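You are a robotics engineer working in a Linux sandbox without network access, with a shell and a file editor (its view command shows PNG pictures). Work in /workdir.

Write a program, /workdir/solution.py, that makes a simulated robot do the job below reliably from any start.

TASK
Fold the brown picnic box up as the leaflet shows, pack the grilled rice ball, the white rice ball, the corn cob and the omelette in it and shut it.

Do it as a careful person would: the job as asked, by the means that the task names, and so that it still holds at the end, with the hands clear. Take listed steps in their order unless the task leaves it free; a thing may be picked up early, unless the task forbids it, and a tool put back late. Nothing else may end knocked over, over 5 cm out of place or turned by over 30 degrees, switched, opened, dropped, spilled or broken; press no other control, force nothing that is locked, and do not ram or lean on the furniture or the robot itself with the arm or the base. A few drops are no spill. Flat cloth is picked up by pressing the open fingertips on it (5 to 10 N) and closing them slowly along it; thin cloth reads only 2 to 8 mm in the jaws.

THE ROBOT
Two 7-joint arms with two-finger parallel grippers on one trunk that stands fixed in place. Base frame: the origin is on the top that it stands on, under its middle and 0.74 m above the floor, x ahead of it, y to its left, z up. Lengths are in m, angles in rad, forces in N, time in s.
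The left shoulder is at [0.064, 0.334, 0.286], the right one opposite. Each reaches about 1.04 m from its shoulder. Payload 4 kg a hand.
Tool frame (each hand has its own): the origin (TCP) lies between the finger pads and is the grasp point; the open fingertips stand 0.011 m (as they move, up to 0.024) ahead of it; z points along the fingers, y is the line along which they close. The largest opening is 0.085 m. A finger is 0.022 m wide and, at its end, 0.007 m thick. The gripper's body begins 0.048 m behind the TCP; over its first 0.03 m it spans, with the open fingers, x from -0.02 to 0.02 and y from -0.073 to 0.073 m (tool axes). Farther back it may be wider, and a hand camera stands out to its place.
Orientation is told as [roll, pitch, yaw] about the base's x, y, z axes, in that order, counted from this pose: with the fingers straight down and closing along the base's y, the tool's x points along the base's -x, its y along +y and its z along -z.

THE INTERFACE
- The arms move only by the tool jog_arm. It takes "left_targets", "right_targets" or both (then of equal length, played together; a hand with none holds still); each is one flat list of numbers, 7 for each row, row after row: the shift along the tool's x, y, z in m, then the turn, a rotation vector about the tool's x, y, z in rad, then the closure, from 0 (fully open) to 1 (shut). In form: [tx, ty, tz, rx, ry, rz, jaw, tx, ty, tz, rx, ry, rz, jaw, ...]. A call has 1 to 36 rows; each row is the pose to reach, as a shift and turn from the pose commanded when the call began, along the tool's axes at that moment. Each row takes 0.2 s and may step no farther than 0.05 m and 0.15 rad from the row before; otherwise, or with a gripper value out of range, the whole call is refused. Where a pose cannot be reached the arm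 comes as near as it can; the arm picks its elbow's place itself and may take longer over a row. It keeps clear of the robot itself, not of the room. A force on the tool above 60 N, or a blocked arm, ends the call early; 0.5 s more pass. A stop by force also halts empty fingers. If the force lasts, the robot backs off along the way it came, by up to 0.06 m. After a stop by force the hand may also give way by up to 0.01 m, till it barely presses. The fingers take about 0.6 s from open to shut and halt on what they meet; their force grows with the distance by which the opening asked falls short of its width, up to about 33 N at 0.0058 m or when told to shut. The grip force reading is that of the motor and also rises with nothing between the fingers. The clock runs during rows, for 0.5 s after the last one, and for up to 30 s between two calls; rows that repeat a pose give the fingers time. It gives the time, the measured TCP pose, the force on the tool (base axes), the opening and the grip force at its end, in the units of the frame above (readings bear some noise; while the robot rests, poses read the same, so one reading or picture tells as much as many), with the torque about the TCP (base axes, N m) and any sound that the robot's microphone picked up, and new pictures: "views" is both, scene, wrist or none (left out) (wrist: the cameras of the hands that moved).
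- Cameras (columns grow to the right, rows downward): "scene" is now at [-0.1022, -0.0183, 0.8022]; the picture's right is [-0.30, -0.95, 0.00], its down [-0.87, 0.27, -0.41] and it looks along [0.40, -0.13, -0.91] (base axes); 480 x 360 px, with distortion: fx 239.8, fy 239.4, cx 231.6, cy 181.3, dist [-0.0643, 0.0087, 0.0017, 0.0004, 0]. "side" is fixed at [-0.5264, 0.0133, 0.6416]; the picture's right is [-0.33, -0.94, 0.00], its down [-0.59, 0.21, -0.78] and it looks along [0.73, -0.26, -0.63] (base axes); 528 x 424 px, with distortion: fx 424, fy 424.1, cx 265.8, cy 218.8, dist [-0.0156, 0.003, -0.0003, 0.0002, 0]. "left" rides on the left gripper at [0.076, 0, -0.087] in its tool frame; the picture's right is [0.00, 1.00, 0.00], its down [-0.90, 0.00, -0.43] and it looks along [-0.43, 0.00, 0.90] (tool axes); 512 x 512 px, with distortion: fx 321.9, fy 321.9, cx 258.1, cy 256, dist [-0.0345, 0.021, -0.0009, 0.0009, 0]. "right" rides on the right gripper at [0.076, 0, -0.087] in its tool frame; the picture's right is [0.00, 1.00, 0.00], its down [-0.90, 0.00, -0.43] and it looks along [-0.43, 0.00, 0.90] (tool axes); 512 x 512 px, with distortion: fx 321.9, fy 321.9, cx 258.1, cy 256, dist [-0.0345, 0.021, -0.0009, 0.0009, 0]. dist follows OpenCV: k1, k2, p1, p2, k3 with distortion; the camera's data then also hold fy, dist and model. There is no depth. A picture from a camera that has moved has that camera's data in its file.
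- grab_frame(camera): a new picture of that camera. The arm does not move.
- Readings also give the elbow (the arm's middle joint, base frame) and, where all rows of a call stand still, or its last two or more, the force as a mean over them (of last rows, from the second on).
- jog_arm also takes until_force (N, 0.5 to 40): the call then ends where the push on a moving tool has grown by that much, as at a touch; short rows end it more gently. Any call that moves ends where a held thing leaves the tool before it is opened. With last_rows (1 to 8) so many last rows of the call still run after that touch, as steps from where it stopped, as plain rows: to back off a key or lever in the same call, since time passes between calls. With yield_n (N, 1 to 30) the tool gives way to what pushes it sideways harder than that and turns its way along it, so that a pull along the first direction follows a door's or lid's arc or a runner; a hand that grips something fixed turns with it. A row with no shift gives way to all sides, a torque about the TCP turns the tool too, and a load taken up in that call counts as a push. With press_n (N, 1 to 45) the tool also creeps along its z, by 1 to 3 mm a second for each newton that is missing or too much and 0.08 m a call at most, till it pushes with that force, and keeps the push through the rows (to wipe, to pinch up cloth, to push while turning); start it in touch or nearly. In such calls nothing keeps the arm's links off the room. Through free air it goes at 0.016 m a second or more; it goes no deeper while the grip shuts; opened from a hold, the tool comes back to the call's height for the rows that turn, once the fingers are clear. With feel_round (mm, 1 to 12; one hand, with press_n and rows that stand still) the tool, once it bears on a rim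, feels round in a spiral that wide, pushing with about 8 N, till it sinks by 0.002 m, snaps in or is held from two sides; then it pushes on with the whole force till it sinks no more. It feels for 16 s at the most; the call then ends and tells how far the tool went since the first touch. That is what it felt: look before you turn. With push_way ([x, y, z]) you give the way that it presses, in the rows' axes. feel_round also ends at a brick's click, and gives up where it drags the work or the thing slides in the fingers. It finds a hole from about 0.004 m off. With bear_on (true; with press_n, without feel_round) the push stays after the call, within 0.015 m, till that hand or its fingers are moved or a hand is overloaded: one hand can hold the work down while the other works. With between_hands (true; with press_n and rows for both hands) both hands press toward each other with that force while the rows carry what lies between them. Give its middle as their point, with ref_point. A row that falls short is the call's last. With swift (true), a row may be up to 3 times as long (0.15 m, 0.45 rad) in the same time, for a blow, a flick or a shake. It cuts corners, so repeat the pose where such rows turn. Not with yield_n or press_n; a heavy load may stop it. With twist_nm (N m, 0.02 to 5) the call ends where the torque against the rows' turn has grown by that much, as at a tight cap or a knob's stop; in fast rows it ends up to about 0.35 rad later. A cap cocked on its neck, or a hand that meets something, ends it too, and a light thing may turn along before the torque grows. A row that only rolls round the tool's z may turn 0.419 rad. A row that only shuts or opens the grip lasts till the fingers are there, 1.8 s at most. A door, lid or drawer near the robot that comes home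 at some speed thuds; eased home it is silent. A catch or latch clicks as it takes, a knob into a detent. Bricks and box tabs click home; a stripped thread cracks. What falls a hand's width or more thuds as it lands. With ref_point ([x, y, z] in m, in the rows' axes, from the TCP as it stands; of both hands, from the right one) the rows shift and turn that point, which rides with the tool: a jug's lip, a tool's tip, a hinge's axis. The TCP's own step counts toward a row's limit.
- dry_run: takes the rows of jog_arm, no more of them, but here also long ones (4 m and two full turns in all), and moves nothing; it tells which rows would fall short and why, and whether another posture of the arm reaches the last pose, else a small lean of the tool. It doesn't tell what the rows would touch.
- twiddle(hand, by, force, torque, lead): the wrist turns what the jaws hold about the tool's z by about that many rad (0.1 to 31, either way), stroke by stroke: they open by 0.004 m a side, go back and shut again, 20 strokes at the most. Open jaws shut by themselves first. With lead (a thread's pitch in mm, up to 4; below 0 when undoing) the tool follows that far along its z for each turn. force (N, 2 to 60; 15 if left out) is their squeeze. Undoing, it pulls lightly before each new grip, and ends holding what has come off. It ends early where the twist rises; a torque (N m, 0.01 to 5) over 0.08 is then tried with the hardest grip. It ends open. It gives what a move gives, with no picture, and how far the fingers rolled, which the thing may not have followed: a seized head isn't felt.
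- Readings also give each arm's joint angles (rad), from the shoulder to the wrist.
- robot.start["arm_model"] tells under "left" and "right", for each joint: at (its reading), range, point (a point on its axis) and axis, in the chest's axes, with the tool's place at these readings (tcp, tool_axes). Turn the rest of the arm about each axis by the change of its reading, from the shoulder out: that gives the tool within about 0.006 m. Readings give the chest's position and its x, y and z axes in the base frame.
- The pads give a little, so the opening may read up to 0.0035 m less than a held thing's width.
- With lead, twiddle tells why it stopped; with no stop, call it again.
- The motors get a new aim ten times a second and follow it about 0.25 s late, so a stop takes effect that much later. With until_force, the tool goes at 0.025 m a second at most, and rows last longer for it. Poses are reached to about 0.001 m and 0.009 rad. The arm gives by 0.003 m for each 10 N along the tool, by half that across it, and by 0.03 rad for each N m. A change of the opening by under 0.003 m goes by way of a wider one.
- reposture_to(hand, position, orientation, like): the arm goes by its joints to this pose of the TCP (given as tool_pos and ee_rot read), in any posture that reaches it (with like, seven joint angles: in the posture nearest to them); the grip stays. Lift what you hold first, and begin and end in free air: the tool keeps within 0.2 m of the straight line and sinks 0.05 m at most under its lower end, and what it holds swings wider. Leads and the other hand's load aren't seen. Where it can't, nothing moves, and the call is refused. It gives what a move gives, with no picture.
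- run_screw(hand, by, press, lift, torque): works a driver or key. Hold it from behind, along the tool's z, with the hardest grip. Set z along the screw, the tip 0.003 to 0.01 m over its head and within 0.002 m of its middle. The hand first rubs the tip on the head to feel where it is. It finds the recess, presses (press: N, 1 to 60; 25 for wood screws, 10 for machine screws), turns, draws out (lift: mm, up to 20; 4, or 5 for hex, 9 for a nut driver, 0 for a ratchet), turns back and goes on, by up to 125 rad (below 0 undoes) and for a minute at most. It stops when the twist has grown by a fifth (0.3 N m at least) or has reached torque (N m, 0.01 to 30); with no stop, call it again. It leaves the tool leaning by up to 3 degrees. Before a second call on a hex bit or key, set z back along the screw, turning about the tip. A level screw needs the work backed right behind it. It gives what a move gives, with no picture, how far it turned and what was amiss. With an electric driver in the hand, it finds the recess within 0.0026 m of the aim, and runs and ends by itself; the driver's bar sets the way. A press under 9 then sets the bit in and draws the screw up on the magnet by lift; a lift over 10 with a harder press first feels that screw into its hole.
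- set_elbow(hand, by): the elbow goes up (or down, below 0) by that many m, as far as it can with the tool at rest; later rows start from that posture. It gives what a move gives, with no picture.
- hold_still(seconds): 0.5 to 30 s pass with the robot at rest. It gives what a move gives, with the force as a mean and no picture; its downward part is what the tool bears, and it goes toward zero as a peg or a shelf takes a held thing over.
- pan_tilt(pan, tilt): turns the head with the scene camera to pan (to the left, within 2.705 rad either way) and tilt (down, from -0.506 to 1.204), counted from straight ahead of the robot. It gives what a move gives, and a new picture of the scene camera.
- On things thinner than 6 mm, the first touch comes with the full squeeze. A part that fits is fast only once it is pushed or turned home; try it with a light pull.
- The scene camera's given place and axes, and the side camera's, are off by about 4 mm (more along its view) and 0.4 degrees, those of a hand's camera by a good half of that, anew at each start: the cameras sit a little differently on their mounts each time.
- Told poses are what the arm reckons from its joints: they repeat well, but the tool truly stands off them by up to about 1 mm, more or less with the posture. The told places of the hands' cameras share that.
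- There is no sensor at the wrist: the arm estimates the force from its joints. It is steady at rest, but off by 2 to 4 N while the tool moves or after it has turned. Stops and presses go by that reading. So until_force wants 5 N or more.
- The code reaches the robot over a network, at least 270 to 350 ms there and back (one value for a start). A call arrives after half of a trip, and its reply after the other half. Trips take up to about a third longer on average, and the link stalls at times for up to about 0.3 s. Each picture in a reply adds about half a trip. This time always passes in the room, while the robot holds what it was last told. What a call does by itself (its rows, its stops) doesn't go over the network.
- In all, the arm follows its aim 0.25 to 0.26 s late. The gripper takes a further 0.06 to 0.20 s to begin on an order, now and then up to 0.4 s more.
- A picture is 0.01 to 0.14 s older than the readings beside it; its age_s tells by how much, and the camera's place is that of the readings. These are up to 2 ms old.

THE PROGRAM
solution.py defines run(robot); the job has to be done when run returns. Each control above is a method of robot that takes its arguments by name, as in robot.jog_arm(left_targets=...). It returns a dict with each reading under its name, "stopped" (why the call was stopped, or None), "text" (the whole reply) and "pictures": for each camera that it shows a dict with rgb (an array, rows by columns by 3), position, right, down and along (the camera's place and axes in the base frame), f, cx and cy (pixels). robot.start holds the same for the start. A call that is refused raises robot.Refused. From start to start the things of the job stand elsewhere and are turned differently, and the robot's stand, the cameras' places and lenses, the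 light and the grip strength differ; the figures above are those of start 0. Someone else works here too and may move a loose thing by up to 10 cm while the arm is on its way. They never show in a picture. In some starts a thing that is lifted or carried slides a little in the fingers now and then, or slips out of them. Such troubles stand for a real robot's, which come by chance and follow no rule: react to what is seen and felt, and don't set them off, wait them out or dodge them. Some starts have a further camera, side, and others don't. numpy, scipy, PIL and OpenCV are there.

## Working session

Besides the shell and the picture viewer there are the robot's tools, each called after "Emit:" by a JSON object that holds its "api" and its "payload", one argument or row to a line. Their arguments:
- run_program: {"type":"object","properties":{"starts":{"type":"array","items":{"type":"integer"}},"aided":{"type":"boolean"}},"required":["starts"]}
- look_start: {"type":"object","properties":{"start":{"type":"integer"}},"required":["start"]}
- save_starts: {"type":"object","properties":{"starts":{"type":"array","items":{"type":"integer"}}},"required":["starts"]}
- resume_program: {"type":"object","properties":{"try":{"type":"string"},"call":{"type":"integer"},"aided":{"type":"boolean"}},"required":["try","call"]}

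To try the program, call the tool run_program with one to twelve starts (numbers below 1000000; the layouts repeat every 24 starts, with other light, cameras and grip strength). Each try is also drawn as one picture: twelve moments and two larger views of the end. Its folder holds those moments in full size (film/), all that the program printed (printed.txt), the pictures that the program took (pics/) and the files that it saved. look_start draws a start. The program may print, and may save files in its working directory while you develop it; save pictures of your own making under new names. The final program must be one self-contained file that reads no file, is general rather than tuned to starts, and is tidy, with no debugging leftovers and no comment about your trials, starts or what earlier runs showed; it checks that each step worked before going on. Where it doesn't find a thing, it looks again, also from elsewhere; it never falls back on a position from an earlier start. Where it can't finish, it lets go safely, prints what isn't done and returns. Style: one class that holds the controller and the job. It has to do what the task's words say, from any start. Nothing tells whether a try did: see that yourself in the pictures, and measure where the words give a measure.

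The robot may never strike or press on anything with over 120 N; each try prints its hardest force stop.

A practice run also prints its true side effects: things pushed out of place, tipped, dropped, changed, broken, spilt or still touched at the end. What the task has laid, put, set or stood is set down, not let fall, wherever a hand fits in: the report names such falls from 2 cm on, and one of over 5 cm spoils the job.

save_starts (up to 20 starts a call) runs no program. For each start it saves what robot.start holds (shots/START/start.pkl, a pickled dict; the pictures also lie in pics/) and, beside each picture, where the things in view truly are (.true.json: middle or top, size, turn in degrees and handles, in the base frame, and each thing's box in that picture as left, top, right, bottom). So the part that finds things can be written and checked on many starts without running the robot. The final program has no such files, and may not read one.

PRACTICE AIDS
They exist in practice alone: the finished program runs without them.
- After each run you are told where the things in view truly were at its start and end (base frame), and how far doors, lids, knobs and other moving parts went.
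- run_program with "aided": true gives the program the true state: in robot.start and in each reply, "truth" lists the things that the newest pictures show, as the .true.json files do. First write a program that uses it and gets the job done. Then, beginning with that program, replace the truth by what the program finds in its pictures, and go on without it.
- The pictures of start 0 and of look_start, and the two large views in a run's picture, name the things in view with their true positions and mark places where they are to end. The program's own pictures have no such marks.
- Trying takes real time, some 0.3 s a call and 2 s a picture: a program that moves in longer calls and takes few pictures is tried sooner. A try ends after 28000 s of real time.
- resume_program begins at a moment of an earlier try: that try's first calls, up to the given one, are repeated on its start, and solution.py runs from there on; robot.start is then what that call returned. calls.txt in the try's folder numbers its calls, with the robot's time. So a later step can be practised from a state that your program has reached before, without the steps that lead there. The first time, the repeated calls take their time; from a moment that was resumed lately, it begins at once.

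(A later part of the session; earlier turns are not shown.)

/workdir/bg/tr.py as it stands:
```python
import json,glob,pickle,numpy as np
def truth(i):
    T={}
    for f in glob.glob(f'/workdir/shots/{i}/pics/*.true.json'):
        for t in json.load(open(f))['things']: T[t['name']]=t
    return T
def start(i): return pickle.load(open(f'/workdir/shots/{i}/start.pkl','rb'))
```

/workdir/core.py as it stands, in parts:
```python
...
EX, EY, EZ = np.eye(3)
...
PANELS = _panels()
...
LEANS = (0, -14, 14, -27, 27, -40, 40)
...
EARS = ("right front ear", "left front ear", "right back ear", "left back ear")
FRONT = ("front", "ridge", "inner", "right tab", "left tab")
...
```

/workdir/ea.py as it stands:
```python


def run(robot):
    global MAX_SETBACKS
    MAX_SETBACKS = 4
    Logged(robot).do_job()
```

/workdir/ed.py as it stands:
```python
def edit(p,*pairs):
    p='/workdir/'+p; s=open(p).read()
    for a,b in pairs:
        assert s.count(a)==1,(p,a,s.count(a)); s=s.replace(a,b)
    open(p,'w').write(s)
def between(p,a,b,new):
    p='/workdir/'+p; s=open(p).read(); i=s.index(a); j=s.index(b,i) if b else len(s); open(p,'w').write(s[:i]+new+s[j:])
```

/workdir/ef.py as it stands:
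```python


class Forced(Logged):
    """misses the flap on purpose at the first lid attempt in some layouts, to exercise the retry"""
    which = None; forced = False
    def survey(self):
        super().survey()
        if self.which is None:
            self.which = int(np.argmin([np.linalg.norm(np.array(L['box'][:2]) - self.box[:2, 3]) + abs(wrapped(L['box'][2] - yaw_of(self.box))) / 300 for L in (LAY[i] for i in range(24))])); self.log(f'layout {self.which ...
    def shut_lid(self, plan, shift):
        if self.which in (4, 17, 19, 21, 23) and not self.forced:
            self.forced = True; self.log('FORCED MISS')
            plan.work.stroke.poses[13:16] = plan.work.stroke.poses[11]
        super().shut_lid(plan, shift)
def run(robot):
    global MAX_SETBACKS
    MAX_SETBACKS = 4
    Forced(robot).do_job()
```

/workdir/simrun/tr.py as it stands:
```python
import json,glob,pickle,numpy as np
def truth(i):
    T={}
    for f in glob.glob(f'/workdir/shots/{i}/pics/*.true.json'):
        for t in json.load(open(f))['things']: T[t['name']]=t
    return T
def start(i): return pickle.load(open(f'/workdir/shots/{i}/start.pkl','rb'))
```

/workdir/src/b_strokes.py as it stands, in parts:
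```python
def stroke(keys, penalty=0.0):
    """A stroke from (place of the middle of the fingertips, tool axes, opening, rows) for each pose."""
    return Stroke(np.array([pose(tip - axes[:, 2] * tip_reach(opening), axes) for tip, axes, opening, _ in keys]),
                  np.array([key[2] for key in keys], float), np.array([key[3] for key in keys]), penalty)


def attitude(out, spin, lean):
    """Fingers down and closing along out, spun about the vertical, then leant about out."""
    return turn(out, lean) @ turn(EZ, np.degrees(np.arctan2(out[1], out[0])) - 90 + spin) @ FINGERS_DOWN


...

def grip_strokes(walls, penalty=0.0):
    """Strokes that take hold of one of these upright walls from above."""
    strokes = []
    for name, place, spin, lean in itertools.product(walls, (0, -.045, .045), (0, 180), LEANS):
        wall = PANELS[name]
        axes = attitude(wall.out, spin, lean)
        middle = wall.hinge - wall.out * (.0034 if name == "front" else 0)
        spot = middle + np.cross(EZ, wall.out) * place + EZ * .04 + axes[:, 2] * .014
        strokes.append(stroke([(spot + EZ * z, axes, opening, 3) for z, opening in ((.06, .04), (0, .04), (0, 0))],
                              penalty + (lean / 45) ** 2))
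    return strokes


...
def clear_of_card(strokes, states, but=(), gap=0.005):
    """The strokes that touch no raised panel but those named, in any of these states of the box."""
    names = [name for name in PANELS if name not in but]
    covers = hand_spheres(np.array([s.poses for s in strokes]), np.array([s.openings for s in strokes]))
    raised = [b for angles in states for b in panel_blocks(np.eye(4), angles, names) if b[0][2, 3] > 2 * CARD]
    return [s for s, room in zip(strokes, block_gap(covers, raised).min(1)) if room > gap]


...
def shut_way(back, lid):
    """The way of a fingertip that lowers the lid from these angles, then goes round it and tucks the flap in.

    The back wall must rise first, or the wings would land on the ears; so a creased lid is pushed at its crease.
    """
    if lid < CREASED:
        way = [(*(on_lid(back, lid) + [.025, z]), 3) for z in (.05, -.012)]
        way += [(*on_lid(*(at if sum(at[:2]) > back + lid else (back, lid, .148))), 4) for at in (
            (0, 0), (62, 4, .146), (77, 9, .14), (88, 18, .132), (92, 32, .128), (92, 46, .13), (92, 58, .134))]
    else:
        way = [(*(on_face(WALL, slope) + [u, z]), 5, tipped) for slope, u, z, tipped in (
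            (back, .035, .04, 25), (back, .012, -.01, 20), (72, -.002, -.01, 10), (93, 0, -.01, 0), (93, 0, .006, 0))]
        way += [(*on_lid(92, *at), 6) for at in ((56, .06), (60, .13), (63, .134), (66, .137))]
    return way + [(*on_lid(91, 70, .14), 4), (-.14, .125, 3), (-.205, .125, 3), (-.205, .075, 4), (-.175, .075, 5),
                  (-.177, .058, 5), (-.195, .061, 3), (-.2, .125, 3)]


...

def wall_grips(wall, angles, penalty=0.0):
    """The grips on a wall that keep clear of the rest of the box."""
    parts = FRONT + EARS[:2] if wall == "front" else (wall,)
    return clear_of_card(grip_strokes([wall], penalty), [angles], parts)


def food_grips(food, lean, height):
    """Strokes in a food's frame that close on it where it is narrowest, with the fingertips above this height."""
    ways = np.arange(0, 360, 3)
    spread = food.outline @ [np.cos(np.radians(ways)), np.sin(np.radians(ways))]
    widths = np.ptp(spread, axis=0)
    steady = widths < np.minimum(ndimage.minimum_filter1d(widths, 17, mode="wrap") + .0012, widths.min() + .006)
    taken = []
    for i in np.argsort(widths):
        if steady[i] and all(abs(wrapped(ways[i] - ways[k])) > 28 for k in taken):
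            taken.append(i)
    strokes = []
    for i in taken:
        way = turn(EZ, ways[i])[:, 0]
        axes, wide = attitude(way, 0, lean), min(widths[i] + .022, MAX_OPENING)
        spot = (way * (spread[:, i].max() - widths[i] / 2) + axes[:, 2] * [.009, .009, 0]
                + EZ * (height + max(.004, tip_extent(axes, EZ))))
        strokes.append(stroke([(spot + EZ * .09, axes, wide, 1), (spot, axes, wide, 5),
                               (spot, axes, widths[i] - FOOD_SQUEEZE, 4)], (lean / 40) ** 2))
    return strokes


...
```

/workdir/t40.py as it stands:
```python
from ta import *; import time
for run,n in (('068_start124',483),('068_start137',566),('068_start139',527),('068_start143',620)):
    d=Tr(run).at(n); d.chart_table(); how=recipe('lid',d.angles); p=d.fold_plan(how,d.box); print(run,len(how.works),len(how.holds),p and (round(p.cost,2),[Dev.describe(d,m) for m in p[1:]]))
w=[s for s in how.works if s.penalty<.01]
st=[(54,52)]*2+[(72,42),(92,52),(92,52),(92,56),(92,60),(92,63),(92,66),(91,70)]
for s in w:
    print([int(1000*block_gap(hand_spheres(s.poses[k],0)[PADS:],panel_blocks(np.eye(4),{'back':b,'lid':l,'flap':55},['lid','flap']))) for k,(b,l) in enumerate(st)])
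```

```bash
cd /workdir && export OMP_NUM_THREADS=1 OPENBLAS_NUM_THREADS=1 && python3 tb.py 068_start127 699-700; python3 tb.py 068_start134 569-570; grep -h " in(" runs/068_start127/log.txt runs/068_start134/log.txt | cut -c1-100; sed -n '/^#704 SURVEY/,/ LID /p' runs/068_start127/log.txt | cut -c1-120
```

```text
699 repo le <genexpr t1992  | l 86,42,88 F -3,-2,-2 w40 g0 | r -413,-1023,517 F -2,-3,0 w40 g0  
700 jog_ l ease_to t1996  | l 86,41,31 F 4,4,0 w40 g0 | r -413,-1023,517 F -2,-3,0 w40 g0 ommanded pose now lies on the  
569 repo le <genexpr t1652  | l -86,-42,88 F 2,0,0 w40 g0 | r -534,-337,519 F 7,4,-2 w56 g0  
570 jog_ l ease_to t1656  | l -86,-43,30 F -1,-0,2 w40 g0 | r -533,-337,519 F 7,4,-2 w56 g0 ommanded pose now lies on the  
#600   r60 grb ok m0.89 sh1.00 z3 h26 err(-0,-0,4.0) tilt 0 in(37.3,50.1,-176.8)
#633   r66 wrb ok m0.87 sh1.00 z3 h26 err(0,2,-0.6) tilt 0 in(-36.4,40.7,-122.5)
#664   r72 cc ok m0.86 sh1.00 z3 h27 err(0,1,0.0) tilt 0 in(-40.2,-36.5,-90.1)
#697   r78 omele ok m0.87 sh0.99 z3 h22 err(1,0,0.1) tilt 0 in(34.8,-33.4,30.0)
#482   r49 grb ok m0.89 sh1.00 z3 h26 err(-2,2,-2.9) tilt 0 in(-38.0,47.3,56.9)
#513   r55 wrb ok m0.87 sh1.00 z3 h26 err(-1,0,-4.9) tilt 0 in(36.7,-31.1,-65.0)
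#544   r61 cc ok m0.87 sh1.00 z3 h27 err(-1,-0,-0.0) tilt 0 in(-41.7,-37.0,0.0)
#567   r65 omele ok m0.88 sh0.99 z3 h22 err(-3,2,0.6) tilt 0 in(38.8,41.6,-119.3)
#599   r67 grb ok m0.82 sh1.00 z3 h26 err(-0,-0,-2.4) tilt 0 in(-36.8,47.6,57.5)
#599   r67 wrb ok m0.89 sh1.00 z3 h26 err(-0,1,-1.2) tilt 0 in(36.7,-34.2,-61.2)
#599   r67 cc ok m0.82 sh1.00 z3 h27 err(0,-2,-0.0) tilt 0 in(-40.4,-38.0,0.0)
#599   r67 omele ok m0.81 sh0.99 z3 h22 err(-1,1,0.7) tilt 0 in(37.7,39.1,-119.3)
#704 SURVEY
#731   r79 loose lrssss m0.64 s36 d5.3 / llrssss m0.67 s157 d2.1 moved(-0,1,-0.2) err(-0,2,-0.1) 
#736   r80 grb NO m0.00 sh0.00 z0 h26 err(-66,-28,-34.7) tilt 0
#736   r80 wrb NO m0.00 sh0.00 z0 h26 err(-11,-24,-39.4) tilt 0
#736   r80 cc NO m0.00 sh0.00 z3 h27 err(-64,-63,0.0) tilt 0
#736   r80 omele NO m0.00 sh0.00 z0 h22 err(-58,-11,-18.8) tilt 0
#736   table(253.8,208.8,0.3) leaflet(296.7,276.0,-84.8) board(285.4,-204.8,9.4) errs (-0,1,0.2) (2,1,0.4)
#736 SHIFT 6 to (58.7,544.1,57.9) t4355
#745   r81 FIRM sl m0.61 s42 d1.2 moved(-0,-0,0.0) err(0,1,0.1) 
#750   r82 FIRM sl m0.64 s86 d1.2 moved(0,-0,-0.0) err(-0,2,-0.1) 
#750 LID 1.5 l(0,302)z(-0.5,-0.0)x(0.0,1.0) r(-0,-116)z(0.3,0.5)x(0.6,0.6) at(58.7,544.1,57.9) t4414
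```

```bash
cd /workdir && export OMP_NUM_THREADS=1 OPENBLAS_NUM_THREADS=1 && PYTHONPATH=. python3 - <<'E'
from ed import *
edit('src/b_strokes.py',('(back, .012, -.01, 20), (72, -.002, -.01, 10), (93, 0, -.01, 0), (93, 0, .006, 0))]','(back, .01, -.01, 25), (72, -.005, -.01, 25), (93, 0, -.01, 0), (93, 0, .006, 0))]'),
('''def grip_strokes(walls, penalty=0.0):
    """Strokes that take hold of one of these upright walls from above."""
    strokes = []
    for name, place, spin, lean in itertools.product(walls, (0, -.045, .045), (0, 180), LEANS):
        wall = PANELS[name]
        axes = attitude(wall.out, spin, lean)
        middle = wall.hinge - wall.out * (.0034 if name == "front" else 0)
        spot = middle + np.cross(EZ, wall.out) * place + EZ * .04 + axes[:, 2] * .014
        strokes.append(stroke([(spot + EZ * z, axes, opening, 3) for z, opening in ((.06, .04), (0, .04), (0, 0))],
                              penalty + (lean / 45) ** 2))
    return strokes
''','''def wall_grips(name, angles, penalty=0.0):
    """Strokes that take an upright wall from above, clear of the rest of the box and of what may be packed in it."""
    wall, strokes = PANELS[name], []
    middle = wall.hinge - wall.out * (.0034 if name == "front" else 0)
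    wide = .024 if "back" in angles else .04
    for place, spin, lean in itertools.product((0, -.045, .045), (0, 180), LEANS):
        axes = attitude(wall.out, spin, lean)
        spot = middle + np.cross(EZ, wall.out) * place + EZ * .04 + axes[:, 2] * .014
        strokes.append(stroke([(spot + EZ * z, axes, opening, 3) for z, opening in ((.06, wide), (0, wide), (0, 0))],
                              penalty + (lean / 45) ** 2))
    return clear_of_card(strokes, [angles], FRONT + EARS[:2] if name == "front" else (name,))
'''))
between('src/b_strokes.py','def wall_grips(wall, angles','def food_grips','')
E
./mk ea.py; python3 lint.py; python3 t40.py | tail -2; for r in runs/068_start*; do echo "== $r"; grep -E " r[0-9]+ (loose|FIRM)" $r/log.txt | awk '{ if (match($0,/moved\([^)]*\)/)) {split(substr($0,RSTART+6,RLENGTH-7),m,","); e1=0;e2=0; if (match($0,/err\([^)]*\)/)) {split(substr($0,RSTART+4,RLENGTH-5),e,","); e1=e[1]; e2=e[2]}; if (($0 ~ /\[/ && m[1]^2+m[2]^2>150) || e1^2+e2^2>12 || ($0 ~ / \/ / && $0 !~ /lid=/)) print substr($0,1,200)} }' | grep -v "lid=5"; done
```

```text
undefined set()
no attr set()
2196 lines
[46, 8, 11, 22, 35, 33, 34, 35, 35, 36]
[68, 30, 19, 22, 35, 33, 34, 35, 35, 36]
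== runs/068_start120
== runs/068_start121
== runs/068_start124
#519   r57 loose  moved(0,-0,0.0) err(26,216,-8.3) 
== runs/068_start126
== runs/068_start127
#731   r79 loose lrssss m0.64 s36 d5.3 / llrssss m0.67 s157 d2.1 moved(-0,1,-0.2) err(-0,2,-0.1) 
== runs/068_start129
#15   r0 loose lrssss m0.73 s351 d1.8 moved(2,4,-0.9) err(-3,2,-0.1) 
#33   r4 FIRM sl m0.73 s37 d1.4 moved(0,-0,-0.0) err(-3,2,-0.1) 
== runs/068_start134
== runs/068_start135
== runs/068_start137
#266   r23 loose lrssss m0.62 s195 d1.5 [54,162 m0.75 l48] / rlrssss m0.60 s244 d1.4 [54,162 m0.73 l61] moved(-0,-0,-0.2) err(1,1,-0.0) front=52 inner=52 ridge=57
#618   r62 loose s m0.42 s-14 d5.4 [90,180 m0.42 l8] [88 m0.42 l12] / ls m0.31 s-46 d3.6 [89,179 m0.31 l22] [88 m0.31 l10] / lls m0.13 s-165 d4.6 [90,180 m0.13 l20] [63 m0.15 l2] / rlls m0.14 s-208 d4
== runs/068_start139
== runs/068_start141
#236   r21 loose lrssss m0.72 s283 d1.6 [90,253 m0.74 l0] / rlrssss m0.70 s339 d1.3 [90,255 m0.72 l2] / rrlrssss m0.69 s369 d1.2 [90,262 m0.71 l36] moved(-0,2,0.2) err(-1,0,-0.1) front=90 inner=108 ri
== runs/068_start143
#238   r21 loose lrssss m0.68 s287 d1.5 [53,160 m0.75 l53] / rlrssss m0.66 s366 d1.3 [51,165 m0.74 l85] moved(-0,-1,-0.6) err(-0,1,0.1) front=52 inner=49 ridge=57 rfe=89
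#297   r24 loose lrssss m0.65 s272 d1.3 [56,162 m0.72 l48] / rlrssss m0.64 s311 d1.2 [55,163 m0.72 l118] moved(3,-8,-0.0) err(-0,0,0.1) front=52 inner=58 ridge=57 rfe=89
#343   r29 loose slr m0.70 s158 d1.6 [90,203 m0.68 l4] / lslr m0.70 s209 d1.5 [91,201 m0.67 l1] / llslr m0.71 s297 d1.3 [90,270 m0.71 l27] moved(1,3,-0.1) err(-0,0,-0.1) front=90 inner=106 ridge=70 rf
```

```bash
sleep 8
```

```text
(no output)
```

```bash
cd /workdir && export OMP_NUM_THREADS=1 OPENBLAS_NUM_THREADS=1 && sed -i 's/(4, 17, 19, 21, 23)/(3, 5, 18)/' ef.py && ./mk ef.py && python3 sim.py '[1]' && rm -rf src_069 && cp -r src src_069
```

```text
1 rs:l1.2 > > ls:l1.2 lbe:l0.5 rbe:l0.8 lfe:r1.3 rfe:r0.9 > inne:r0.4 fron:r0.2 > flap:l0.8 rw:r1.3 > lw:l1.3 > back:l0.4 grb:r0.8 wrb:r0.7 cc:r1.0 omel:r0.9 lid:l0.8 | calls 301 t 90
```

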